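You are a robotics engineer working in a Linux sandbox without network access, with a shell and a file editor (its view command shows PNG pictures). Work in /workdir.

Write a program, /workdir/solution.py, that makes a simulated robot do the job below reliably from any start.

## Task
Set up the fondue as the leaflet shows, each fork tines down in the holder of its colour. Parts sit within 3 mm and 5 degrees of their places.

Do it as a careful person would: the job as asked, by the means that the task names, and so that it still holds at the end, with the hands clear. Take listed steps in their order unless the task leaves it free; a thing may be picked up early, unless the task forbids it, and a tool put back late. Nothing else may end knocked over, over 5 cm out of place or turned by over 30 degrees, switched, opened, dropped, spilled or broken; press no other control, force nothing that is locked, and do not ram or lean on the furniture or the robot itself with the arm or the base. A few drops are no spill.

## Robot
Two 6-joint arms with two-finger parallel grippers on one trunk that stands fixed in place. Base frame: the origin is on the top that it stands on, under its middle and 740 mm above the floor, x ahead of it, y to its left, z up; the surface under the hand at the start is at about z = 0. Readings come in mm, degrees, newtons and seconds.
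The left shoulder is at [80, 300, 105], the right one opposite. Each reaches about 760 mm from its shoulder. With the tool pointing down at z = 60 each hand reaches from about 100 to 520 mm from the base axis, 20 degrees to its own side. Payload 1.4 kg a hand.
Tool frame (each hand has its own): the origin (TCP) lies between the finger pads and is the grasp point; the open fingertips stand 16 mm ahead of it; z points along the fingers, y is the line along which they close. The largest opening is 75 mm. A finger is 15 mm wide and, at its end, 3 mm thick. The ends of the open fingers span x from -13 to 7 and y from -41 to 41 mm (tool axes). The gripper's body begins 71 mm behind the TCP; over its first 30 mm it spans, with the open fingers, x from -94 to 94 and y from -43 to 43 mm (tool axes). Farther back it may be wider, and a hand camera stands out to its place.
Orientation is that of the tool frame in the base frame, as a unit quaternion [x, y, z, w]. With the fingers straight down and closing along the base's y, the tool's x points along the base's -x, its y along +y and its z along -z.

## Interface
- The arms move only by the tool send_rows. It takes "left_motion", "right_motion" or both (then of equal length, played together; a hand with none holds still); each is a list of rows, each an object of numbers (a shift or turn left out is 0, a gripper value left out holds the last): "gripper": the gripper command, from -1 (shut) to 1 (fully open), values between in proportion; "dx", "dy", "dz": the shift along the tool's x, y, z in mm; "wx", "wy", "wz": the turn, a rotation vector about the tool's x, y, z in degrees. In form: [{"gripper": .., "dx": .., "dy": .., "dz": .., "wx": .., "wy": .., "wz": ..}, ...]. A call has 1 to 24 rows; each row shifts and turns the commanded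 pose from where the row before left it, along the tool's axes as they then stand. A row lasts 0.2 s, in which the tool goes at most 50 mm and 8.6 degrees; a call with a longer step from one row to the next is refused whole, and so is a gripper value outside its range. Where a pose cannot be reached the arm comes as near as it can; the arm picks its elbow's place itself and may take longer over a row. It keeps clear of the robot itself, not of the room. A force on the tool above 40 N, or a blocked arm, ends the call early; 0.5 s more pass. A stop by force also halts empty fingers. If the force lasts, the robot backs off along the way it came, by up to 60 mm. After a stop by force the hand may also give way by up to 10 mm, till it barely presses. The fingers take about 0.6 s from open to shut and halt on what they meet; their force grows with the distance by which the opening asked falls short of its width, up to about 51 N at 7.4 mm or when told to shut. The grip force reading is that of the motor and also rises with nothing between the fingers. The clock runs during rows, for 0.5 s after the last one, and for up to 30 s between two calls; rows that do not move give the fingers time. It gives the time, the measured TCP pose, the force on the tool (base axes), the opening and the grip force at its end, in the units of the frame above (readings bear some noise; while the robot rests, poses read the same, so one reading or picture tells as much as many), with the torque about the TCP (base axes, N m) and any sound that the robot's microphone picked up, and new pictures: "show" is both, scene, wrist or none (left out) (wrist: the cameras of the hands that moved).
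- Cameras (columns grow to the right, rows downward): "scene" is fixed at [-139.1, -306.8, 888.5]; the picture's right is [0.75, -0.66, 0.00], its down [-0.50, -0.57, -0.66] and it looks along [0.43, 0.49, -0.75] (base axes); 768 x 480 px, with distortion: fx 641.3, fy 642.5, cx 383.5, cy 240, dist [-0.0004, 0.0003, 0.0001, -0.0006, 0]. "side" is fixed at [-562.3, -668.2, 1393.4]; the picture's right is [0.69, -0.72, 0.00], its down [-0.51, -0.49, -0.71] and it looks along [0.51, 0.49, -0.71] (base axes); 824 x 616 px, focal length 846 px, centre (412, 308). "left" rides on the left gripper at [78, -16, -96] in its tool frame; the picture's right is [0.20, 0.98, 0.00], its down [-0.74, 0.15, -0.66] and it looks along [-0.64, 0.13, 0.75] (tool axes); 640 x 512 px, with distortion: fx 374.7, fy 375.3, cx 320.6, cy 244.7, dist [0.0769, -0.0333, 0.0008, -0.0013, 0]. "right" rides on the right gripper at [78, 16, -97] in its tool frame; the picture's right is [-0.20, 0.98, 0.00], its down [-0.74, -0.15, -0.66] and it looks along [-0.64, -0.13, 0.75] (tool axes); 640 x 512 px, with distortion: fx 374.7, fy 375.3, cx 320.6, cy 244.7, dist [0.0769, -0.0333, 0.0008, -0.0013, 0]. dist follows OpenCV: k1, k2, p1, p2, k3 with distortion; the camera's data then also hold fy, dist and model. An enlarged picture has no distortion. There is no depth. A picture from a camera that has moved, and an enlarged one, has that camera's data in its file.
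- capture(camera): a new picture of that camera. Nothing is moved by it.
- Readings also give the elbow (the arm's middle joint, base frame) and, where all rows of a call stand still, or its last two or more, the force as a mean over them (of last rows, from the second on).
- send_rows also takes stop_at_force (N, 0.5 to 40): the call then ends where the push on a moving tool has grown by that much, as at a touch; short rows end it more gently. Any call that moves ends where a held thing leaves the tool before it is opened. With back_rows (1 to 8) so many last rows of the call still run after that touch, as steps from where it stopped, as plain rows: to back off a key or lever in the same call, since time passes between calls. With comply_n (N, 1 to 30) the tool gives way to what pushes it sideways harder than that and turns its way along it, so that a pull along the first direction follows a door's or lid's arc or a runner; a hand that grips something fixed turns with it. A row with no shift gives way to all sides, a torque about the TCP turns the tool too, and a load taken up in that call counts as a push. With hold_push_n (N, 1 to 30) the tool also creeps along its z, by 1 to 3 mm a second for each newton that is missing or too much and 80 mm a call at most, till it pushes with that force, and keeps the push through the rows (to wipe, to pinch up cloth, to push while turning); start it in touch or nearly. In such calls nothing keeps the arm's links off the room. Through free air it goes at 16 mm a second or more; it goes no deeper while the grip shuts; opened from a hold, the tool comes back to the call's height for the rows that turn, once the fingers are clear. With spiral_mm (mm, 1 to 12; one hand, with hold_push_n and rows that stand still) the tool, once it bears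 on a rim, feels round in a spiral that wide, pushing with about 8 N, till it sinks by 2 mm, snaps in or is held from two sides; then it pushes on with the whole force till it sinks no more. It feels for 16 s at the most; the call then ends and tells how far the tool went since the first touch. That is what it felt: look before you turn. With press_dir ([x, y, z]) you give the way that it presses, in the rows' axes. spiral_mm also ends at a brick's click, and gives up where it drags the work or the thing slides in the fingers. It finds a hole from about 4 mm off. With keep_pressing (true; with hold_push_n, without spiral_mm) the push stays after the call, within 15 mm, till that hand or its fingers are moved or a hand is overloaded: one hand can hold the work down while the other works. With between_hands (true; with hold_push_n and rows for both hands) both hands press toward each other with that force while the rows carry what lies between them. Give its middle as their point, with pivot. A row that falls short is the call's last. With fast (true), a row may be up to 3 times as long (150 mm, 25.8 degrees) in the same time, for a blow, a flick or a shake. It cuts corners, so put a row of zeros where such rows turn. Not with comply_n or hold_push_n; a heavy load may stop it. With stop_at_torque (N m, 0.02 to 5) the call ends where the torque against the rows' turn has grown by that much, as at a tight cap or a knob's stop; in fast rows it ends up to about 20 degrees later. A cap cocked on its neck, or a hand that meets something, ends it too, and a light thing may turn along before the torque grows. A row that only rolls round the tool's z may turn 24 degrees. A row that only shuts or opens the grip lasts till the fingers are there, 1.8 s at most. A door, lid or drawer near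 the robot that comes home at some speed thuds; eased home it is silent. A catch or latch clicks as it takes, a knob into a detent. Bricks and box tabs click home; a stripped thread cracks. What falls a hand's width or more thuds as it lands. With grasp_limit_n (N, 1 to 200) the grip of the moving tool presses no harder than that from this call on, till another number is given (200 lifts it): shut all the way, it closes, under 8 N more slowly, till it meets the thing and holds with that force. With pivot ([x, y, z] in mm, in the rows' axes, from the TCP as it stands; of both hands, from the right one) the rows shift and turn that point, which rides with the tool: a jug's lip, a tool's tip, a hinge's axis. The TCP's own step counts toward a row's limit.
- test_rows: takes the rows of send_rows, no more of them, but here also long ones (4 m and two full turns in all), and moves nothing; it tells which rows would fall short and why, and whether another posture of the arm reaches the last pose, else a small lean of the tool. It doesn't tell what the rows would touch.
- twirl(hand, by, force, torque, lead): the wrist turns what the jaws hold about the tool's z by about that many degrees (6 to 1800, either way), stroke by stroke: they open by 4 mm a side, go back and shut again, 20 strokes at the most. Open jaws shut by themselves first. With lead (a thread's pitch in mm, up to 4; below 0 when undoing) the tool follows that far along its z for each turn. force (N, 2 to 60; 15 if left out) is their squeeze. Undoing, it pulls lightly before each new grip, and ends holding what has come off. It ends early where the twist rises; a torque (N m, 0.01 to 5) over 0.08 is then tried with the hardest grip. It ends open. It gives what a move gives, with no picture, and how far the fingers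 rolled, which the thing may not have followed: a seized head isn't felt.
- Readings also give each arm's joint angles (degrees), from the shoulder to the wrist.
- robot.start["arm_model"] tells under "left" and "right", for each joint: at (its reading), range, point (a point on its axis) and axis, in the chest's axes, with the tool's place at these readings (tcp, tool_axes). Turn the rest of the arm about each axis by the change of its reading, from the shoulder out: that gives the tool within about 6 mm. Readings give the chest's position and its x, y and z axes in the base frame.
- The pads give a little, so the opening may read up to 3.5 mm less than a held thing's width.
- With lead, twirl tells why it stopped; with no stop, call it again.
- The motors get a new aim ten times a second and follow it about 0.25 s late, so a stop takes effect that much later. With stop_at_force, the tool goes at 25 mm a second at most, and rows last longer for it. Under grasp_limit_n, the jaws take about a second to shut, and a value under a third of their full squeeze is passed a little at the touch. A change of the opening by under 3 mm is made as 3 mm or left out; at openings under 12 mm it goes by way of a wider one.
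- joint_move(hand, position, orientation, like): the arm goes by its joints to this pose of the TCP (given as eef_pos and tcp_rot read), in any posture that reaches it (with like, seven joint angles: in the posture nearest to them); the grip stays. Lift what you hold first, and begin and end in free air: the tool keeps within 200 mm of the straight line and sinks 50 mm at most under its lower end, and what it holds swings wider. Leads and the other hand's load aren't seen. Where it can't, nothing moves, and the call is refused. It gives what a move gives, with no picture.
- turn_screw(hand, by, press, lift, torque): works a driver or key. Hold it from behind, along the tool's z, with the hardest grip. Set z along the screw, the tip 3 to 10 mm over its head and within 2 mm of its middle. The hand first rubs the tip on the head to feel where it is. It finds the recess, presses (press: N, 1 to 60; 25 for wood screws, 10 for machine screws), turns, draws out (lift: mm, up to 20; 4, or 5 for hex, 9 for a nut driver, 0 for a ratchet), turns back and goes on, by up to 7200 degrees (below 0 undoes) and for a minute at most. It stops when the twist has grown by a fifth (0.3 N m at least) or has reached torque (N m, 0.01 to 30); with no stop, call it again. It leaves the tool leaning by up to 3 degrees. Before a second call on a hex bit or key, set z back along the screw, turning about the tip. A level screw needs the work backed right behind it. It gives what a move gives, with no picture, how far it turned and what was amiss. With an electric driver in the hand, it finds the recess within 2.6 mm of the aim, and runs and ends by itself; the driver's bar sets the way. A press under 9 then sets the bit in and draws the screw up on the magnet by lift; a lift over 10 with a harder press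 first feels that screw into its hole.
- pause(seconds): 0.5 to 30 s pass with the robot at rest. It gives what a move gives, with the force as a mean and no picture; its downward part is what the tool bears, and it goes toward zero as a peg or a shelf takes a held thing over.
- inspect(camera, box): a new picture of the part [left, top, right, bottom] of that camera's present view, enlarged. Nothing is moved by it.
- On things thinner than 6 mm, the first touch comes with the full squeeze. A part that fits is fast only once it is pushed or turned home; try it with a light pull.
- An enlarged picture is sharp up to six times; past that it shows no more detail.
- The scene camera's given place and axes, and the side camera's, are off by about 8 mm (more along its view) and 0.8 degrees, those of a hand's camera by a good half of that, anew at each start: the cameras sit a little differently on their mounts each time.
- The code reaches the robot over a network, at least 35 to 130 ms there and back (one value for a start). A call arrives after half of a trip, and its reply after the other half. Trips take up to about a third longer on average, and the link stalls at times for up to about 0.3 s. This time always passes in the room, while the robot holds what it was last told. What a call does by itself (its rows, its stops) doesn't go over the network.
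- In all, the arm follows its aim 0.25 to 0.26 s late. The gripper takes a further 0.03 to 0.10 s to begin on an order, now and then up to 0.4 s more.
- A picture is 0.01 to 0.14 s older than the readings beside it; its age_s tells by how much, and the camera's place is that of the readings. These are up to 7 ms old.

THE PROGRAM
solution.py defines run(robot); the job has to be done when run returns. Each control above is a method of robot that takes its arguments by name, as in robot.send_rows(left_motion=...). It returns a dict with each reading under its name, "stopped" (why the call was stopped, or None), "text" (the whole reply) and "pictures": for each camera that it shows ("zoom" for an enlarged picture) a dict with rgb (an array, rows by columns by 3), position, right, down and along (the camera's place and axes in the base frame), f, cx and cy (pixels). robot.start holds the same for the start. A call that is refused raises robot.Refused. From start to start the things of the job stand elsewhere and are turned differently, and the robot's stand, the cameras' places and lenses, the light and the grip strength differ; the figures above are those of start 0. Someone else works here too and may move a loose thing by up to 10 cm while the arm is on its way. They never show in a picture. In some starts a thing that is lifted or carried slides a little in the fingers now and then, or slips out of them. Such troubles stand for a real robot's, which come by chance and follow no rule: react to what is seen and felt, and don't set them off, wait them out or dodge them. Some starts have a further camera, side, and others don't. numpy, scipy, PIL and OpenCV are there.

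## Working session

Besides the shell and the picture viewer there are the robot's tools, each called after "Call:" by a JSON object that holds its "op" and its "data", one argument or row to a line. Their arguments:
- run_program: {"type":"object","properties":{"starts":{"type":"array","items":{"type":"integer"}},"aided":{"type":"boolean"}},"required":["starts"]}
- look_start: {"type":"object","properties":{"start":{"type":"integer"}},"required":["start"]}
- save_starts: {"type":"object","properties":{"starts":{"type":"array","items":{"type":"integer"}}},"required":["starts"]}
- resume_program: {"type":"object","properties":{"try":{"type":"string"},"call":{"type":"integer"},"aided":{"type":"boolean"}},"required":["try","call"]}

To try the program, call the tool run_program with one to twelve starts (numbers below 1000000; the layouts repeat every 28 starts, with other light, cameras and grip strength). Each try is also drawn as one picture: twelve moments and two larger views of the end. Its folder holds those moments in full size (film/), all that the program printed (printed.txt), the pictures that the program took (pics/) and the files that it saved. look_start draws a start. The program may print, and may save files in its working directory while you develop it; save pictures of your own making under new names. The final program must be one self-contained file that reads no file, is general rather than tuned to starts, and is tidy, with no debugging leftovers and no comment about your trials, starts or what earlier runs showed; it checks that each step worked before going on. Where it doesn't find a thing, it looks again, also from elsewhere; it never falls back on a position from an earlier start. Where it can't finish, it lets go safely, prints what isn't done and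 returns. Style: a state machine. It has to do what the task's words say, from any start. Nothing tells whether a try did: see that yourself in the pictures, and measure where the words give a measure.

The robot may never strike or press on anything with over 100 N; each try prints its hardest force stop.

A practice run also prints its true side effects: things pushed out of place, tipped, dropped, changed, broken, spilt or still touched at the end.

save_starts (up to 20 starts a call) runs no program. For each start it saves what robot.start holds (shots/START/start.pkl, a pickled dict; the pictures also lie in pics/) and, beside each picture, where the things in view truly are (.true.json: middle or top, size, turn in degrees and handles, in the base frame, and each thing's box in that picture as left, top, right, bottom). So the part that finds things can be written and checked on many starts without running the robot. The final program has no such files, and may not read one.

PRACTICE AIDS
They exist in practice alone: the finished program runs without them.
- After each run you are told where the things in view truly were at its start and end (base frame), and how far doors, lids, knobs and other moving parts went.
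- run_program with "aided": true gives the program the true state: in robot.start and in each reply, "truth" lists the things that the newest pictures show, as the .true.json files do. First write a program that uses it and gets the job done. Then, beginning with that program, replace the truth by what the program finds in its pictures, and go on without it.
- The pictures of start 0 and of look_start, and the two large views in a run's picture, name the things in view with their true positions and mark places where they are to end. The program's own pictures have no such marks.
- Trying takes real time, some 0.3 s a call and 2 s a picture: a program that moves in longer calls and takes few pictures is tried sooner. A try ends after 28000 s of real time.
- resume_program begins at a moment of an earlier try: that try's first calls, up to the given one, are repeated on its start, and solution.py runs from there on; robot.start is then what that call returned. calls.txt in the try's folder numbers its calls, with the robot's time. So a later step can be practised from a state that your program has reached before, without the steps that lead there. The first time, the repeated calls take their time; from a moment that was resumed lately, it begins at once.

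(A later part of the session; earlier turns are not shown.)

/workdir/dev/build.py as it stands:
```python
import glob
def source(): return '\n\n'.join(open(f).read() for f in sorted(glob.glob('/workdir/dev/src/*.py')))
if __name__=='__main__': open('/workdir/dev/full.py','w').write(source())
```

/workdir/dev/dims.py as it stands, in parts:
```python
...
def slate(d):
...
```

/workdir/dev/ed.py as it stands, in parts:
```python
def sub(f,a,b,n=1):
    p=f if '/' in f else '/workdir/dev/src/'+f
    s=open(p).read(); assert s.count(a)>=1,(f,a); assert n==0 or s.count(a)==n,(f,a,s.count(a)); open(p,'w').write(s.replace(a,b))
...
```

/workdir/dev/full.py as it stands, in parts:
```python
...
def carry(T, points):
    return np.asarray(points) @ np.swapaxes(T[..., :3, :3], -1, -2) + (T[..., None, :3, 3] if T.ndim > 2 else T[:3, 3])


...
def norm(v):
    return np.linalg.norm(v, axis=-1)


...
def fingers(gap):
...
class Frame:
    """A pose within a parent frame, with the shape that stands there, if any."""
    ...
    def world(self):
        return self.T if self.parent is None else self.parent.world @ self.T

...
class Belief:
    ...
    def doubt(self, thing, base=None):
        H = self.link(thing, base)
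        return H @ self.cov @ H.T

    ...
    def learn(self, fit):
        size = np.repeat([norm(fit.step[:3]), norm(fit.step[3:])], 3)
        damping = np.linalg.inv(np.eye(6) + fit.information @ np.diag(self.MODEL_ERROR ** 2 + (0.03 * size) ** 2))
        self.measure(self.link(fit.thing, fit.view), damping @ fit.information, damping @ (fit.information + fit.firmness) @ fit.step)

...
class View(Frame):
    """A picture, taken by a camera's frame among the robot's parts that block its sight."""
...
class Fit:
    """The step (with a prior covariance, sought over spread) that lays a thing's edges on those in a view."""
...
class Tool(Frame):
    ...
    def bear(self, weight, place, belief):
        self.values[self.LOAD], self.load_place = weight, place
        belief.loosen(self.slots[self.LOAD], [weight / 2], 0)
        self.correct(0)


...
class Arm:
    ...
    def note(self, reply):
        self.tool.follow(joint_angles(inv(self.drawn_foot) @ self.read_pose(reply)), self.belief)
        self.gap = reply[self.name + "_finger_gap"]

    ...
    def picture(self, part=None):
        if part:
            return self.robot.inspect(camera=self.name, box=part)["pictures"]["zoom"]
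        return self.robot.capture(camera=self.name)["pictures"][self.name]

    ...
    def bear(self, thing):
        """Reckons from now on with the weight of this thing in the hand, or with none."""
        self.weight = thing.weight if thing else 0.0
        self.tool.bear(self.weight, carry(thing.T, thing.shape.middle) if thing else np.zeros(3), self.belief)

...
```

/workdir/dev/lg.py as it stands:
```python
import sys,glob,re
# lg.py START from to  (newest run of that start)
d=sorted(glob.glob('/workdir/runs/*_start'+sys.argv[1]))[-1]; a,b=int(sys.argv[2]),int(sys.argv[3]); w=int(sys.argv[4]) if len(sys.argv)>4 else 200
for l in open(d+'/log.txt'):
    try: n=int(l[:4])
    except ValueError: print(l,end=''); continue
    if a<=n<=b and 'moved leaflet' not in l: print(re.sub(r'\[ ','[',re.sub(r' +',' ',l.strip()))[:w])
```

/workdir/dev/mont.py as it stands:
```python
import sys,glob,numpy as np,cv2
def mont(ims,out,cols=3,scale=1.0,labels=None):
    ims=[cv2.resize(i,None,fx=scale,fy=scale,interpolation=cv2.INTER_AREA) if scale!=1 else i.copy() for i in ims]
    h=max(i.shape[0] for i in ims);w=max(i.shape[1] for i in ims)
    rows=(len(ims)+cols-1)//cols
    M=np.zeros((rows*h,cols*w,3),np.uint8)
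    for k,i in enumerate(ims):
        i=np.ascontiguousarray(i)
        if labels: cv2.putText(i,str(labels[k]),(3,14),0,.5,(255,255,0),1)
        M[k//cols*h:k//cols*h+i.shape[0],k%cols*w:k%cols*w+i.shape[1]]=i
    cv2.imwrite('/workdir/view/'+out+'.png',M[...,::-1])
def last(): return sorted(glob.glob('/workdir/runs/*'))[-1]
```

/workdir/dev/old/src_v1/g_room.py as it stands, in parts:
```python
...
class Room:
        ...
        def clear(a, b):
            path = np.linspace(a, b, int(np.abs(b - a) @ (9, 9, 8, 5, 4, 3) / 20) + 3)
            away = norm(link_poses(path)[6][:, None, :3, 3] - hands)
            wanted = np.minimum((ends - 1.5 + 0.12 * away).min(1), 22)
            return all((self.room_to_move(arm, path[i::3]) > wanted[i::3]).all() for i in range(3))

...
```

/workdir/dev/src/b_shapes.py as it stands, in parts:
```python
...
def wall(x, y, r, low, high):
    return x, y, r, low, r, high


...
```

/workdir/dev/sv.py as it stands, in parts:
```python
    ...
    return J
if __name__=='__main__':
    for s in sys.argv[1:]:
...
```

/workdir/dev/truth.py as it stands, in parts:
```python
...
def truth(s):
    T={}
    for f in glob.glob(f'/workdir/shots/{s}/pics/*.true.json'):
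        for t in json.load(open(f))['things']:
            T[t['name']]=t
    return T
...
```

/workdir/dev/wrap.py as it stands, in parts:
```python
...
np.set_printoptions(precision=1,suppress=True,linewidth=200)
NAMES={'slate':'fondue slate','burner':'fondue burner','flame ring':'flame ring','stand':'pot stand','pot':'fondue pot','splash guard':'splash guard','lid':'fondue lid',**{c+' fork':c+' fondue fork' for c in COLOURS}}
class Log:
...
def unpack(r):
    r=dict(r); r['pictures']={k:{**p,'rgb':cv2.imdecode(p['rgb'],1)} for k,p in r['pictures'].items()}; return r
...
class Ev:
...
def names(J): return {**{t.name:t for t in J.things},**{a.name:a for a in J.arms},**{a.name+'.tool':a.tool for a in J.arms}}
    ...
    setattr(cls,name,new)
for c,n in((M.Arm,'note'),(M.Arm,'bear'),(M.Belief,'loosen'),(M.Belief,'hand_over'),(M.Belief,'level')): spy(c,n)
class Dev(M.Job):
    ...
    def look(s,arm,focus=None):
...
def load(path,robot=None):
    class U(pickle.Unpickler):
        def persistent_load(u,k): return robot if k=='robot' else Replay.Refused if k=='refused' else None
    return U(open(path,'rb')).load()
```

```bash
cd /workdir; for s in 57 59 66 44; do d=$(ls -d runs/*_start$s | tail -1); echo == $d; grep -E "TRIAL|SETBACK|MISFIT|STOPPED|SOUND|moved [^l]" $d/log.txt | sed -E 's/ +/ /g; s/\[ /[/g' | cut -c1-190; tail -1 $d/log.txt | cut -c1-100; done
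```

```text
== runs/014_start57
 94 139 MISFIT burner 0.15 [0.3 -0.2 -0.3 0.1 -0.1 89.9] abs [-0.2 0.3 -0.3] TRUE [-1. 0.2 0. ] tilt 0
 120 179 SETBACK pick Setback the blue fork is not in the hand as it should be
 128 196 SETBACK place Setback the blue fork is not in the hand as it should be
 189 263 TRIAL blu l across bias -1 lean -0.7 PRE tip [2.7 -2.8 1.7] lean [-1.7 0.2] vg 10.4 yaw 153/-176.0 TRUE [-1.3 -2.6 0. ] tilt 2
 193 268 TRIAL POST tip [-0.1 -0.8 0.6] lean [2.1 -3.1] vg 2.1 yaw 153/-177.0 TRUE [-0.6 -3.8 -1. ] tilt 4
 193 268 MISFIT blue fork 0.75 [0.4 0.7 0.6 -3.4 -1.8 -44.5] abs [-0.6 -0.5 0.6] TRUE [-0.6 -3.8 -1. ] tilt 4
 219 285 TRIAL blu l across bias 1 lean 0.7 PRE tip [-2.6 1.4 2.6] lean [-1.2 2. ] vg 11.1 yaw 152/-177.0 TRUE [-0.2 1.3 0. ] tilt 1
 223 290 TRIAL POST tip [-2.6 1.4 2.6] lean [-1.2 1.9] vg 11.1 yaw 152/-177.0 TRUE [-0.2 1.3 0. ] tilt 1
 233 309 MISFIT blue fork 0.42 [1. -0.6 -0.4 0.7 -0.1 -45.2] abs [-0.8 0.9 -0.4] TRUE [-0.2 1.3 0. ] tilt 1
 233 309 TRIAL POST tip [-1.2 0.1 -0.4] lean [0.1 0.7] vg 0.7 yaw 152/-177.0 TRUE [-0.2 1.3 0. ] tilt 1
 236   321    moved leaflet [679.0, 440.0, 133.0] -> [444.0, -296.0, 133.0] tilt 0 yaw -109.0
== runs/014_start59
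 55 95 moved fondue burner [289.0, 264.0, 16.0] -> [291.0, 263.0, 16.0] tilt 0 yaw 47.0
 88 145 MISFIT burner 0.25 [0.7 -0.3 -0.1 0.1 0.1 -30.3] abs [0.3 0.7 -0.1] TRUE [0. 0. 0.] tilt 0
 109 176 moved blue fondue fork [370.0, -9.0, 15.0] -> [372.0, -9.0, 15.0] tilt 87 yaw 4.0
 161 241 SETBACK place Setback the blue fork can't be lined up
 179 267 SETBACK place Setback the blue fork does not go down
 221 313 TRIAL blu r across bias -3 lean -0.5 PRE tip [0.8 -1.5 0.5] lean [-0.4 -0.4] vg 0.5 yaw -148/-128.0 TRUE [-2. -2. 0.] tilt 1
 225 318 TRIAL POST tip [0.8 -1.6 0.2] lean [-1.5 4.6] vg 0.7 yaw -148/-128.0 TRUE [3. 3. -1.] tilt 5
 225 318 MISFIT blue fork 0.98 [-1.5 0.9 0.2 0.9 5.1 -60.1] abs [-1. -1.5 0.2] TRUE [3. 3. -1.] tilt 5
 246 336 TRIAL blu r across bias -3 lean -1.5 PRE tip [0.6 -0.6 0.5] lean [0.3 -2.6] vg 0.6 yaw -148/-127.0 TRUE [-3. -3. 0.] tilt 3
 250 340 TRIAL POST tip [0.3 -0.4 -0.1] lean [0.5 -2.7] vg 0.5 yaw -148/-127.0 TRUE [-3. -3. 0.] tilt 3
 250 340 MISFIT blue fork 0.54 [-0.4 0.2 -0.1 -0.8 -2.6 -59.6] abs [-0.2 -0.4 -0.1] TRUE [-3. -3. 0.] tilt 3
 271 358 TRIAL blu r across bias 1 lean 0.7 PRE tip [0.1 0.4 0.1] lean [0.1 1.2] vg 0.6 yaw -148/-127.0 TRUE [2. 0. 0.] tilt 1
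 277 365 MISFIT blue fork 0.60 [-0. -0.3 -0.5 0.3 3.2 -59.7] abs [0.3 -0. -0.5] TRUE [3. 3. -1.] tilt 3
 277 365 TRIAL POST tip [0.2 0.2 -0.5] lean [-1.2 2.7] vg 0.7 yaw -148/-127.0 TRUE [3. 3. -1.] tilt 3
 277   365 FINISH blue fork
== runs/014_start66
 97 205 moved fondue burner [350.0, 655.0, 16.0] -> [351.0, 657.0, 16.0] tilt 0 yaw -24.0
 119 229 MISFIT burner 0.32 [0.6 -0.7 0.1 0.1 -0.1 60. ] abs [0.7 0.6 0.1] TRUE [1. 0. 0.] tilt 0
 186 319 TRIAL blu l across bias -3 lean -1.5 PRE tip [0.7 -0.2 -0.3] lean [-0.5 -2.1] vg 1.4 yaw 137/165.0 TRUE [-2. 2. 0.] tilt 2
 190 324 TRIAL POST tip [0.4 0.4 -0.2] lean [-0.4 -2.4] vg 1.3 yaw 137/165.0 TRUE [-2. 2. 0.] tilt 2
 190 324 MISFIT blue fork 0.48 [-0.5 -0. -0.2 -3.2 -0.6 -135.1] abs [-0. -0.5 -0.2] TRUE [-2. 2. 0.] tilt 2
 210 340 TRIAL blu l across bias 2 lean 1 PRE tip [-1. 0.2 0.1] lean [0.1 1.9] vg 1.3 yaw 137/166.0 TRUE [2. -2. 0.] tilt 3
 214 344 TRIAL POST tip [-0.7 0.2 0.4] lean [-1.7 2.3] vg 1.5 yaw 137/166.0 TRUE [4. -1. -1.] tilt 4
 214 344 MISFIT blue fork 0.58 [0.4 -0.6 0.4 1.5 3.4 -135.1] abs [0.7 0.4 0.4] TRUE [4. -1. -1.] tilt 4
 235 361 TRIAL blu l across bias 2 lean 1 PRE tip [-1. 0.4 0.2] lean [0.4 1.4] vg 1.4 yaw 137/168.0 TRUE [1. -2. 0.] tilt 2
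 245 375 MISFIT blue fork 0.87 [0.7 0.9 -0.1 2.6 5.1 -134.7] abs [-0.9 0.7 -0.1] TRUE [5. -1. -1.] tilt 5
 245 375 TRIAL POST tip [0.1 -1.1 -0.1] lean [-2.5 3.6] vg 0.6 yaw 137/168.0 TRUE [5. -1. -1.] tilt 5
 247   384    moved leaflet [744.0, 482.0, 133.0] -> [494.0, -246.0, 133.0] tilt 0 yaw -109.0
== runs/014_start44
 77 105 MISFIT burner 0.29 [-0.2 -0.7 0.3 -0.1 -0.2 135. ] abs [0.7 -0.3 0.3] TRUE [1. -1. 0.] tilt 0
 97 133 moved blue fondue fork [412.0, 9.0, 15.0] -> [414.0, 10.0, 15.0] tilt 87 yaw 36.0
 149 195 TRIAL blu r across bias -3 lean -0.5 PRE tip [-0.1 -1.6 -0. ] lean [-0.1 -0.9] vg 1.2 yaw 167/-172.0 TRUE [-3. 0. 0.] tilt 1
 153 199 TRIAL POST tip [-0.6 -1.7 -0.1] lean [1.1 -1.2] vg 1.0 yaw 167/-172.0 TRUE [-4. -1. 0.] tilt 2
 153 199 MISFIT blue fork 0.60 [0.9 1.5 -0.1 -0.2 -1.7 -105. ] abs [-1.5 1. -0.1] TRUE [-4. -1. 0.] tilt 2
 176 216 TRIAL blu r across bias -1 lean -0.7 PRE tip [-0.2 -1.5 0.6] lean [0.6 -0.1] vg 1.2 yaw 167/-172.0 TRUE [-2. -1. 1.] tilt 1
 180 221 TRIAL POST tip [-0.7 -1.7 0.5] lean [1.2 -1.6] vg 1.0 yaw 167/-172.0 TRUE [-4. -1. 0.] tilt 2
 180 221 MISFIT blue fork 0.63 [1. 1.5 0.5 -0.5 -2.1 -104.9] abs [-1.5 1.1 0.5] TRUE [-4. -1. 0.] tilt 2
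 201 238 TRIAL blu r across bias 3 lean 1.5 PRE tip [-1.3 -0.5 1. ] lean [0.8 2.4] vg 1.3 yaw 167/-171.0 TRUE [3. -2. 0.] tilt 3
 217 267 MISFIT blue fork 0.73 [1.1 0.4 0. 3.5 2.8 -104.5] abs [-0.4 1.1 0. ] TRUE [4. -1. 0.] tilt 4
 217 267 TRIAL POST tip [-0.9 -0.6 0. ] lean [0.1 3.7] vg 1.2 yaw 167/-170.0 TRUE [4. -1. 0.] tilt 4
 217   267 FINISH blue fork
```

```bash
cd /workdir/dev; python lg.py 57 95 190 170; cat ov.py
```

```text
96 151 grasp left blue fork across tilt 16 at [435. 170.5 27.9] q [-31.1 33.3 88.5 56.9 -15.4 58. ]
101 162 look l gap 27.8 blue 84/0.68 [-2.4 0.3 0.3 0.4 0. 0.7]; err [-11.3 2.5 -0.5] tilt 87.6/87
102 164 app l z 32 err [0.8 -2.7 -3.4 -0.4 0.1 -0.7] trim [0.5 -1.9 -2.3 -0.2 0. -0.4] F [-0.4 0.5 2.5]
103 164 app l z 32 err [0.6 -1.1 0.5 -0.5 -0.1 -0.5] trim [0.9 -2.6 -2. -0.4 -0. -0.6] F [-6.2 5. -1. ]
105 166 look l gap 27.8 blue 116/0.73 [-2. 0.3 -0. 0.1 0. 1. ]; err [-11.3 2.5 -0.6] tilt 87.7/87
106 167 app l z 19 err [-0.6 -0.7 -1. -0.2 0.1 -0.5] trim [0.1 -2.3 -3. -0.3 0.1 -0.6] F [-1. 0.9 3. ]
107 168 app l z 19 err [0.8 -0.5 2. -0.2 -0.2 -0. ] trim [0.7 -2.7 -1.6 -0.4 -0. -0.6] F [4.8 -1.5 0.8]
108 169 app l z 19 err [-0.2 0.4 1.5 0. 0. 0. ] trim [0.5 -2.4 -0.6 -0.4 -0. -0.6] F [-3.6 1.5 -1.9]
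109 170 app l z 19 err [-1. 0.8 0.9 0.1 0.1 0. ] trim [-0.1 -1.8 0. -0.3 0.1 -0.6] F [-2.8 2.2 -2.9]
111 171 look l gap 27.8 blue 124/0.83 [-2.7 0.2 -0.1 -0.1 0. 1.2]; err [-11.3 2.5 -0.7] tilt 87.7/87
112 172 app l z 16 err [-0.2 0.2 -1.5 -0. -0.1 0.1] trim [-0.3 -1.7 -1. -0.3 0. -0.5] F [3.1 -0.9 1.5]
113 173 app l z 16 err [1. -0.3 0.6 -0. -0.2 0.1] trim [0.4 -1.9 -0.6 -0.4 -0.1 -0.5] F [3.3 -3.2 0.2]
114 173 app l z 16 err [0.7 -0.3 0.8 0. -0.1 0.1] trim [0.8 -2.1 0. -0.4 -0.2 -0.4] F [-3.2 1.6 -0.7]
115 174 app l z 16 err [-0.2 -0.3 0.1 0.1 -0. 0. ] trim [0.7 -2.3 0.1 -0.3 -0.2 -0.4] F [-3.4 3.3 -1.7]
116 176 grasped True gap 9.9
119 179 look l gap 9.9 !blue 67/0.52 [1.9 0.8 -0.8 -0.1 -0. -0.5]; err [-12.5 2.3 -0. ] tilt 87.7/86
120 179 look l gap 9.9 !blue 67/0.60 [5. -0.9 -12. -4.1 -0.1 -1.6]; err [-12.4 2.4 -0. ] tilt 87.7/86
120 179 SETBACK pick Setback the blue fork is not in the hand as it should be
120 179 RECOVER blue fork
122 182 PLACE blue fork
122 182 put left blue fork at [249.3 434.1 14.9] q [-8.7 -39.2 151.8 36.4 -72.5 -57. ]
127 196 look l gap 9.9 !blue 75/0.75 [-1.8 -10.6 -1. -3.6 0.2 0.4]; err [-15.1 1.7 1.4] tilt 0.8/1; vg 17.51
128 196 look l gap 9.9 !blue 77/0.71 [-2.9 -16.1 -1.1 -5.8 0.7 0.3]; err [-15.1 0.7 1.4] tilt 0.8/1; vg 23.73
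128 196 SETBACK place Setback the blue fork is not in the hand as it should be
128 196 RECOVER blue fork
130 199 PLACE blue fork
130 199 put left blue fork at [249.3 434.1 14.9] q [-8.7 -39.2 151.8 36.4 -72.5 -57. ]
133 201 look l gap 9.9 blue 77/0.78 [-2.9 -16. -1.2 -5.6 0.7 0.4]; err [-17.1 -7.6 -0.3] tilt 6.1/1; vg 7.37
133 201 outlook r 4.14
137 210 look r gap 9.9 z4.3 d559 e20 slate 301/0.92; blue 80/0.93 [3.3 14.1 0.7 4.4 -1.3 -2.2]; err [-15.8 1.1 1.1] tilt 1.6/1; serr [-15. 3.6 0.3]; vg 2.92
137 210 outlook r 2.35
140 214 look r gap 9.9 z3.1 d436 e34 slate 184/0.95; blue 103/0.96 [-0. 3.6 -0.2 2.2 -0.2 -0.3]; err [-15.9 1.9 0.1] tilt 0.5/1; serr [-14.8 3.6 0.3]; vg 1.66
140 214 outlook r 1.94
144 224 look r gap 9.9 z3.3 d447 e29 slate 355/0.97; blue 61/1.00 [-0.1 0.1 0.1 0.2 0.2 1.1]; err [-15.6 1.9 0.1] tilt 0.9/1; serr [-14.7 3.5 0.3]; vg 1.29
145 225 app l z 83 err [0.9 -2.2 -2.5 -0.7 0. -0.5] trim [0.6 -0.9 -1.7 -0.3 0. -0.3] F [0.7 -2.7 2.3]
146 226 app l z 79 err [3.2 -2.1 -1.4 -0.7 -0.6 -0.4] trim [2.2 -1.7 -2.6 -0.7 -0.3 -0.5] F [2.2 -2.3 2.8]
147 227 app l z 75 err [1.7 -0.7 -0.4 -0.3 -0.4 -0.2] trim [3. -1.9 -2.9 -0.8 -0.5 -0.6] F [1.3 -0.8 1.9]
149 228 look r gap 9.9 z3.3 d453 e31 slate 205/0.99; blue 60/0.98 [-0.3 -0.2 -0. 0. 0.2 0.7]; err [-15.1 2. 0.5] tilt 0.4/0; serr [-14.7 3.5 0.3]; vg 1.42
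150 228 look l gap 9.9 blue 68/0.65 [0.2 -0.5 0.3 -0.3 -0.3 -0.2]; err [-15.3 2. 0.6] tilt 0.4/0; vg 1.39
151 229 app l z 71 err [-1.1 1.2 1.3 0.4 0. 0. ] trim [2.2 -1.4 -2. -0.6 -0.5 -0.6] F [2.3 -2.6 2.3]
153 232 app l z 83 err [-1.4 1. -0.4 0.3 0.2 0.1] trim [1.5 -1. -2.3 -0.5 -0.4 -0.5] F [-0.6 -1.4 2. ]
154 232 app l z 79 err [-0.5 0.9 1.1 0.3 0. -0. ] trim [1.1 -0.6 -1.5 -0.3 -0.4 -0.5] F [2.3 -1.3 2.5]
155 233 app l z 75 err [0. 1. 0.6 0.3 -0.2 0. ] trim [1. -0.2 -1.2 -0.2 -0.5 -0.5] F [1.1 -2.3 2.3]
157 234 look r gap 9.9 z3.4 d453 e31 slate 204/0.97; blue 60/1.00 [-0.1 -0.4 0. -0.1 0.2 0.1]; err [-15.2 2. 0.9] tilt 0.5/0; serr [-14.8 3.5 0.3]; vg 1.61
158 234 look l gap 9.9 blue 68/0.76 [0.3 -0.6 0.2 -0.4 -0.3 -0.1]; err [-15.3 1.9 0.9] tilt 0.6/0; vg 1.58
158 234 outlook r 1.25
162 245 look r gap 9.9 z4.3 d571 e30 slate 279/0.95; blue 98/0.96 [0.2 1.3 0.1 0.8 -0.2 0.1]; err [-15.4 2.6 0.4] tilt 0.2/0; serr [-14.8 3.8 0.3]; vg 0.96
163 246 app l z 71 err [-1. 0.2 -0.4 -0.1 0.2 0.2] trim [0.5 0.1 -1.4 -0.2 -0.4 -0.4] F [1. -3.5 2. ]
164 247 app l z 66 err [0.1 -1.3 -0.1 -0.2 0.3 -0.1] trim [0.7 -0.3 -1.4 -0.3 -0.3 -0.4] F [2.1 -3.2 2.3]
165 248 app l z 61 err [0.2 -1.4 -0.7 -0.2 0.3 0.1] trim [1. -0.8 -1.7 -0.3 -0.2 -0.4] F [2.1 -2.7 2.3]
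166 248 app l z 56 err [0.6 -0.3 -0.9 -0.1 0. 0.1] trim [1.2 -0.8 -2.1 -0.4 -0.2 -0.4] F [0.1 -0.1 3.1]
167 249 app l z 51 err [0.7 -0.1 0.8 -0.1 -0.4 0.2] trim [1.3 -0.8 -1.7 -0.4 -0.3 -0.3] F [0.8 -0.7 2.4]
168 250 app l z 46 err [0.6 0.5 0. -0.1 -0.3 0.2] trim [1.4 -0.5 -1.7 -0.4 -0.4 -0.3] F [0.5 -1.1 2.7]
169 251 app l z 37 err [-1.1 0.6 -0.3 -0.1 0.1 0.3] trim [1. -0.3 -1.9 -0.5 -0.4 -0.2] F [-0.6 -1.5 1.6]
170 252 app l z 28 err [0.9 0. 0.2 -0. -0.2 -0. ] trim [1.3 -0.2 -1.8 -0.5 -0.4 -0.2] F [-0.1 -1.7 2.2]
171 253 app l z 19 err [0.5 -0.5 -0.2 -0. -0.1 -0.2] trim [1.4 -0.4 -1.9 -0.5 -0.5 -0.3] F [-0.3 -1.3 2.5]
172 254 app l z 15 err [0.8 -0.7 -0.4 -0.1 -0.2 -0.2] trim [1.6 -0.7 -2.1 -0.5 -0.5 -0.3] F [-0.5 -1.4 2.8]
173 254 app l z 15 err [-0.3 -0.6 -0.2 -0.1 -0. -0.1] trim [1.3 -1. -2.2 -0.5 -0.5 -0.3] F [1.6 -2.9 2. ]
175 256 look r gap 9.9 z4.5 d603 e35 slate 379/0.95; blue 66/0.94 [-0.4 -0.4 0.1 0.1 0. -0.1]; err [-15.1 1.8 0.3] tilt 0.2/0; serr [-14.8 3.9 0.3]; vg 1.38
176 256 look l gap 9.9 slate 81/0.78; !blue 53/0.58 [-0.2 0.1 -0. -0.2 0.2 0. ]; err [-15.4 2.3 0.1] tilt 0.3/0; serr [-15. 4. 0.3]; vg 1.17
177 256 look r gap 9.9 z4.5 d605 e34 slate 383/0.94; blue 67/0.97 [-1.1 2.6 1. 1.8 0.7 -0. ]; err [-15.6 2.5 1.1] tilt 2.2/0; serr [-15. 4. 0.3]; vg 8.61
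178 256 look l gap 9.9 slate 80/0.79; !blue 55/0.64 [0.9 -2.1 -1. -1.6 -0.5 -2.2]; err [-15.7 2.6 1.1] tilt 2.2/0; serr [-15. 4.1 0.3]; vg 8.61
179 258 app l z 22 err [0.7 -1.6 1.4 -0.6 -0.2 -0.2] trim [1.6 -0.7 -2.1 -0.5 -0.5 -0.3] F [-0.8 0. -3.7]
180 259 app l z 21 err [1.2 -1.6 0. -0.5 -0.1 -0.1] trim [1.6 -0.7 -2. -0.5 -0.5 -0.3] F [2.2 -2.8 2.2]
181 260 app l z 19 err [1.2 -1.6 -0.6 -0.5 -0.1 -0.2] trim [1.6 -0.7 -2.4 -0.5 -0.5 -0.3] F [-1.2 -2.8 2.8]
182 260 app l z 17 err [1.1 -1.6 0.6 -0.4 -0.2 -0.1] trim [1.6 -0.7 -2. -0.5 -0.5 -0.3] F [0.3 -2. 2.7]
183 261 app l z 15 err [0.9 -1.9 -0.6 -0.4 -0.1 -0.2] trim [1.6 -0.7 -2.4 -0.5 -0.5 -0.3] F [-3.3 -1.2 4.9]
184 262 app l z 14 err [1. -2.4 -0.9 -0.5 -0.2 -0.4] trim [1.6 -0.7 -2.4 -0.5 -0.5 -0.3] F [-3.7 1. 3.3]
186 263 look r gap 9.9 z4.5 d605 e34 slate 376/0.94; blue 66/0.94 [-0.5 -0.1 0.5 0.3 0.5 0.5]; err [-15.6 2.2 1.4] tilt 1.1/2; serr [-15. 4.1 0.3]; vg 7.51
187 263 look l gap 9.9 slate 73/0.82; !blue 53/0.58 [1.1 -5. 0.7 -1.1 -1. 0.4]; err [-15.8 2.7 1.3] tilt 1.1/2; serr [-15.1 4.2 0.3]; vg 7.48
188 263 look r gap 9.9 z4.5 d605 e34 slate 376/0.94; blue 66/0.97 [-0.1 0.1 0.9 0.8 0.4 -0.1]; err [-15.4 1.8 2.1] tilt 1.8/2; serr [-15.1 4.2 0.3]; vg 10.42
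189 263 look l gap 9.9 slate 72/0.82; !blue 56/0.52 [1.4 -3.5 -2. -2.8 -1.2 2.9]; err [-15.5 1.8 2.1] tilt 1.8/2; serr [-15.2 4.3 0.4]; vg 10.42
189 263 TRIAL blu l across bias -1 lean -0.7 PRE tip [2.7 -2.8 1.7] lean [-1.7 0.2] vg 10.4 yaw 153/-176.0 TRUE [-1.3 -2.6 0. ] tilt 2
import sys,cv2,glob
from mont import mont
d=sys.argv[1]; d=d if '/' in d else sorted(glob.glob('/workdir/runs/*_start'+d))[-1]
ns=sys.argv[2:]; ims=[cv2.imread('%s/ov/%04d.jpg'%(d,int(n)))[...,::-1] for n in ns]
mont(ims,'a',2 if len(ns)<=4 else 3,1 if len(ns)<=4 else .8,ns)
```

```bash
cd /workdir/dev; python ov.py 57 101 119 127 150
```

```text
(no output)
```

View /workdir/view/a.png

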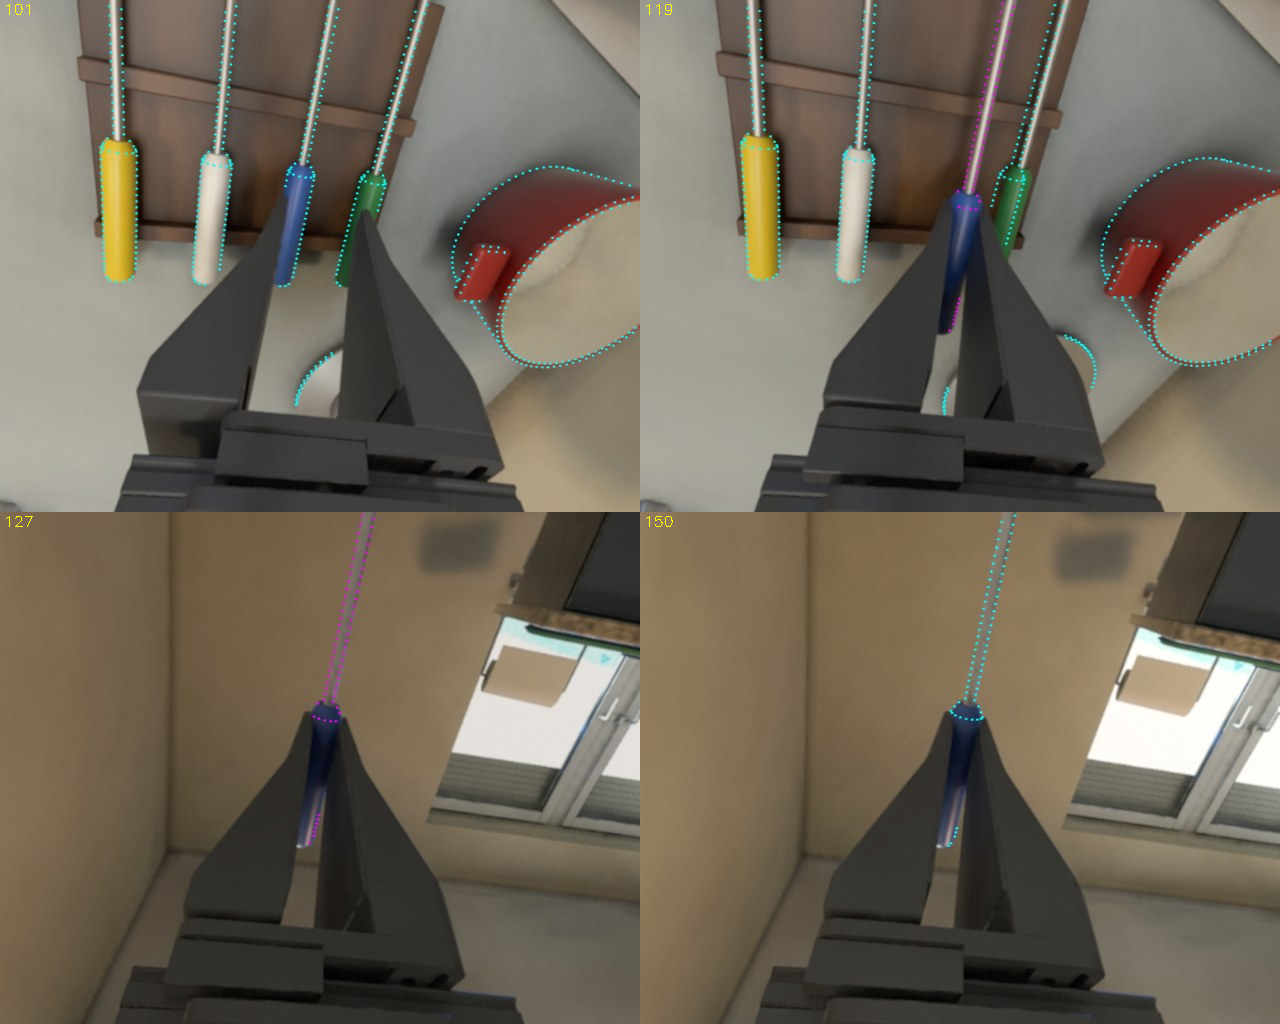

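```bash
cd /workdir/dev; cat raw.py; cat > z1.py <<'E'
import sys,cv2,glob,numpy as np
from mont import mont
d=sorted(glob.glob('/workdir/runs/*_start'+sys.argv[1]))[-1]
x0,y0,x1,y1=map(int,sys.argv[2].split(',')); ns=sys.argv[3:]
k=640//(x1-x0)
mont([cv2.resize(cv2.imread('%s/ov/%04d.jpg'%(d,int(n)))[y0:y1,x0:x1,::-1],None,fx=k,fy=k,interpolation=cv2.INTER_CUBIC) for n in ns],'a',2,1,ns)
E
python z1.py 57 190,0,400,230 101 111 119 127
```

```text
import sys,pickle,glob,cv2,numpy as np
from mont import mont
def replies(start):
    d=start if '/' in start else sorted(glob.glob('/workdir/runs/*_start'+start))[-1]; f=open(d+'/rec.pkl','rb'); out=[]
    while True:
        try: out.append(pickle.load(f))
        except EOFError: return out
def pic(r): p=next(iter(r['pictures'].values())); return {**p,'rgb':cv2.imdecode(p['rgb'],1)}
def crop(r,x,y,h,k):
    im=np.pad(pic(r)['rgb'],((h,h),(h,h),(0,0)))[y:y+2*h,x:x+2*h]; return (255*(cv2.resize(im,None,fx=k,fy=k,interpolation=cv2.INTER_CUBIC)/255.)**.7).astype('uint8')
```

View /workdir/view/a.png

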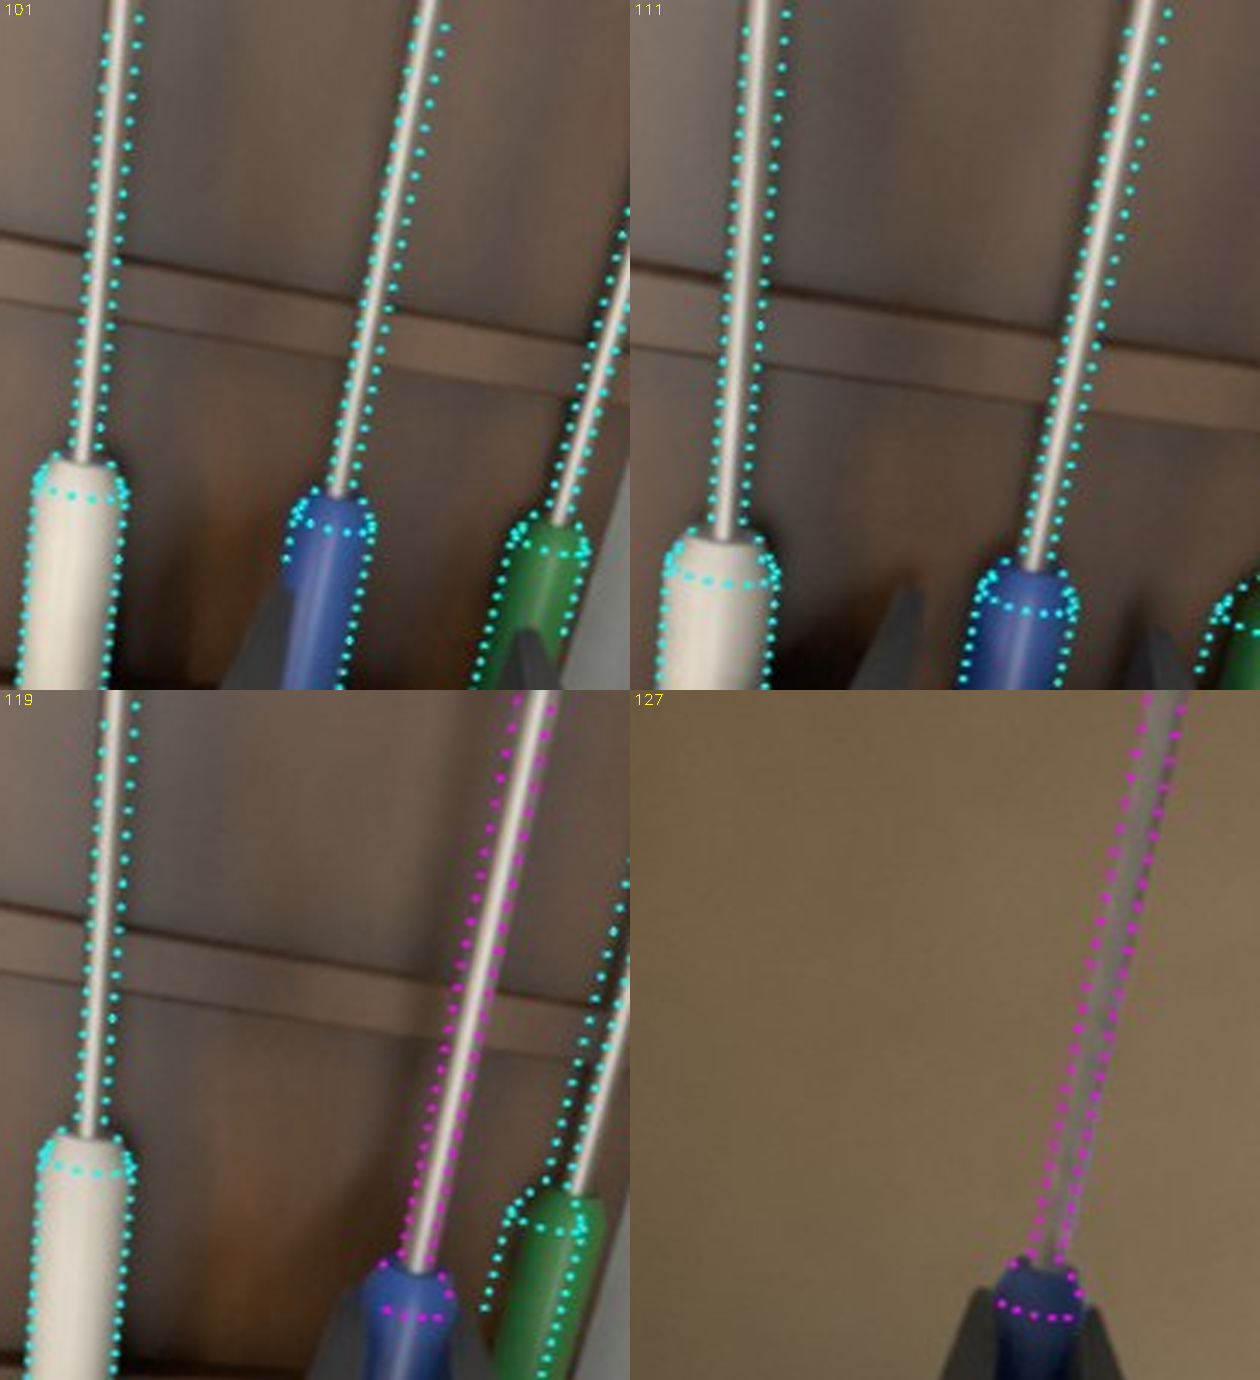

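```bash
cd /workdir/dev; cat ed.py; cat > rp.py <<'E'
"""rp.py START [from to]: replays the belief events of a recorded run with the present code; log goes to /tmp/rpSTART.txt"""
import sys,glob,pickle,os
from wrap import *
import wrap as W
def items(path):
    f=open(path,'rb')
    while True:
        try: yield pickle.load(f)
        except EOFError: return
def replay(start,until=10**9,pictures=False,hook=None):
    d=start if '/' in start else sorted(glob.glob('/workdir/runs/*_start'+start))[-1]
    out='/tmp/rp'+d.split('start')[-1]; os.makedirs(out,exist_ok=True); os.chdir(out); Log.f=open('log.txt','w')
    recs=items(d+'/rec.pkl'); first=unpack(next(recs))
    class R:
        class Refused(Exception): pass
        start=first; truth={t['name']:t for t in first.get('truth') or []}; fresh=set(); last=first; cur=None
    class J(W.Dev):
        def calm(s): pass
    J.pictures=pictures; job=J(R); Ev.f=None; N=names(job); n=0
    for a in job.arms:
        a.calm=lambda:None; a.picture=lambda part=None:next(iter(unpack(R.cur)['pictures'].values()))
    events=list(items(d+'/events.pkl')); looks={e[1] for e in events if e[0]=='look'}
    marks={}
    for l in open(d+'/log.txt'):
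        w=l.split()
        if len(w)>3 and w[2] in('PICK','PLACE','SET_DOWN','HAND_OVER'): marks[int(w[0])]=' '.join(w[3:])
    for name,k,who,args in events:
        if k>until: break
        while n<k:
            if n in marks: job.thing=N[marks[n]]
            n+=1; R.cur=r=next(recs); Log.n=n; Log.t=r.get('time_s',Log.t)
            R.truth.update({t['name']:t for t in r.get('truth') or []}); R.fresh={t['name'] for t in r.get('truth') or []}
            if r.get('name')=='capture' and n not in looks:
                arm=N[r['call']['camera']]; view=View(arm.picture(),arm.camera,[]); tips=Frame(parent=arm.tool,shape=fingers(arm.gap))
                fit=Fit(view,tips,[],job.belief.doubt(tips,view),starts=60)
                if fit.share>=job.SOUGHT: job.belief.learn(fit)
        args=[N[x[1]] if isinstance(x,tuple) and len(x)==2 and x[0]=='@' else x for x in args]
        if name=='note': N[who].note(R.cur)
        elif name=='look':
            v=job.look(N[who],*args); hook and hook(job,N[who],args[0],v,R)
        elif name=='bear': N[who].bear(*args)
        else:
            if name=='hand_over':
                for a in job.arms: a.held=args[0] if args[1] is a.tool else None if a.held is args[0] else a.held
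            getattr(job.belief,name)(*args)
    return job
if __name__=='__main__':
    replay(sys.argv[1],int(sys.argv[2]) if len(sys.argv)>2 else 10**9,True)
E
export OMP_NUM_THREADS=1 OPENBLAS_NUM_THREADS=1
time (python rp.py 57 & python rp.py 59; wait); grep -E "look" /tmp/rp57/log.txt | sed -E 's/ +/ /g; s/\[ /[/g' | awk '$1>100 && $1<150' | cut -c1-150
```

```text
def sub(f,a,b,n=1):
    p=f if '/' in f else '/workdir/dev/src/'+f
    s=open(p).read(); assert s.count(a)>=1,(f,a); assert n==0 or s.count(a)==n,(f,a,s.count(a)); open(p,'w').write(s.replace(a,b))
def between(f,a,b,new):
    p=f if '/' in f else '/workdir/dev/src/'+f
    s=open(p).read(); assert s.count(a)==1,(f,a,s.count(a)); i=s.index(a); j=s.index(b,i+1) if b else len(s); open(p,'w').write(s[:i]+new+s[j:])
 101 162 look l gap 27.8 blue 84/0.68 [-2.4 0.3 0.3 0.4 0. 0.7]; err [-11.3 2.5 -0.5] tilt 87.6/87
 105 166 look l gap 27.8 blue 116/0.73 [-2. 0.3 -0. 0.1 0. 1. ]; err [-11.3 2.5 -0.6] tilt 87.7/87
 111 171 look l gap 27.8 blue 124/0.83 [-2.7 0.2 -0.1 -0.1 0. 1.2]; err [-11.3 2.5 -0.7] tilt 87.7/87
 119 179 look l gap 9.9 !blue 67/0.52 [1.9 0.8 -0.8 -0.1 -0. -0.5]; err [-12.5 2.3 -0. ] tilt 87.7/86
 120 179 look l gap 9.9 !blue 67/0.60 [5. -0.9 -12. -4.1 -0.1 -1.6]; err [-12.4 2.4 -0. ] tilt 87.7/86
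 127 196 look l gap 9.9 !blue 75/0.75 [-1.8 -10.6 -1. -3.6 0.2 0.4]; err [-15.1 1.7 1.4] tilt 0.8/1; vg 17.51
 128 196 look l gap 9.9 !blue 77/0.71 [-2.9 -16.1 -1.1 -5.8 0.7 0.3]; err [-15.1 0.7 1.4] tilt 0.8/1; vg 23.73
 133 201 look l gap 9.9 blue 77/0.78 [-2.9 -16. -1.2 -5.6 0.7 0.4]; err [-17.1 -7.6 -0.3] tilt 6.1/1; vg 7.37
 137 210 look r gap 9.9 z4.3 d559 e20 slate 301/0.92; blue 80/0.93 [3.3 14.1 0.7 4.4 -1.3 -2.2]; err [-15.8 1.1 1.1] tilt 1.6/1; serr [-15. 3.6 0.3]; 
 140 214 look r gap 9.9 z3.1 d436 e34 slate 184/0.95; blue 103/0.96 [-0. 3.6 -0.2 2.2 -0.2 -0.3]; err [-15.9 1.9 0.1] tilt 0.5/1; serr [-14.8 3.6 0.3]
 144 224 look r gap 9.9 z3.3 d447 e29 slate 355/0.97; blue 61/1.00 [-0.1 0.1 0.1 0.2 0.2 1.1]; err [-15.6 1.9 0.1] tilt 0.9/1; serr [-14.7 3.5 0.3]; v
 149 228 look r gap 9.9 z3.3 d453 e31 slate 205/0.99; blue 60/0.98 [-0.3 -0.2 -0. 0. 0.2 0.7]; err [-15.1 2. 0.5] tilt 0.4/0; serr [-14.7 3.5 0.3]; vg
real	0m28.064s
user	0m53.546s
sys	0m0.467s
```

```bash
cd /workdir/dev; cat > rq.py <<'E'
"""rq.py START..: share statistics of fork fits in replays"""
import sys,rp
from wrap import *
import wrap as W
rows=[]
def hook(job,arm,focus,v,R):
    for t in job.forks:
        f=[f for f in W.fits if f.thing is t and f.count>=30]
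        if f and NAMES[t.name] in R.truth and t.known:
            kind='own' if t.parent is arm.tool else 'zoom' if focus is t else 'table' if t.parent is None else 'other'
            if kind=='table' and norm(arm.camera.world[:3,3]-t.world[:3,3])<250: kind='near'
            e=0
            if kind=='zoom' and 'fondue slate' in R.fresh and NAMES[t.name] in R.fresh:
                e=norm((carry(t.world,(0,0,78.5))-R.truth[NAMES[t.name]]['centre'])-(carry(job.slate.world,(0,0,34))-R.truth['fondue slate']['centre']))
            rows.append((kind,f[0].share,e))
for s in sys.argv[1:]:
    rows.clear(); rp.replay(s,hook=hook)
    print(s,'; '.join('%s n%d %s'%(k,len(x),np.percentile(x,[0,15,50]).round(2)*100) for k in('own','zoom','near','table') if (x:=[r[1] for r in rows if r[0]==k])),'rms %.2f'%np.sqrt(np.mean([r[2]**2 for r in rows if r[2]])))
E
export OMP_NUM_THREADS=1 OPENBLAS_NUM_THREADS=1
t(){ python rq.py 57 66 & python rq.py 59 44; wait; }
t; python -c "
from ed import *
sub('b_shapes.py','wall(0, 0, 1.7, 23, 94)','wall(0, 0, 1.4, 23, 94)'); sub('b_shapes.py','(0, 0, 0, 1.6, 2, 98)','(0, 0, 0, 1.5, 2, 98)')"; t
```

```text
57 own n17 [46. 49. 60.]; zoom n20 [83. 90. 95.]; near n18 [51. 64. 70.]; table n8 [ 5. 75. 86.] rms 3.42
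66 own n11 [72. 75. 78.]; zoom n8 [79. 80. 91.]; near n15 [55. 66. 78.]; table n13 [85. 86. 91.] rms 4.71
59 own n19 [88. 91. 93.]; zoom n21 [90. 91. 93.]; near n11 [80. 89. 91.]; table n18 [74. 77. 86.] rms 3.94
44 own n13 [61. 70. 74.]; zoom n19 [73. 83. 86.]; near n16 [61. 67. 76.]; table n48 [58. 67. 77.] rms 3.38
59 own n19 [87. 91. 93.]; zoom n21 [73. 77. 85.]; near n11 [86. 87. 90.]; table n18 [74. 81. 88.] rms 3.90
44 own n13 [55. 61. 72.]; zoom n19 [69. 77. 86.]; near n17 [41. 66. 77.]; table n47 [68. 77. 87.] rms 3.19
57 own n17 [43. 47. 55.]; zoom n18 [70. 76. 83.]; near n18 [55. 77. 85.]; table n8 [ 8. 73. 86.] rms 8.72
66 own n11 [59. 68. 74.]; zoom n8 [56. 59. 62.]; near n15 [73. 77. 84.]; table n13 [85. 86. 91.] rms 4.77
```

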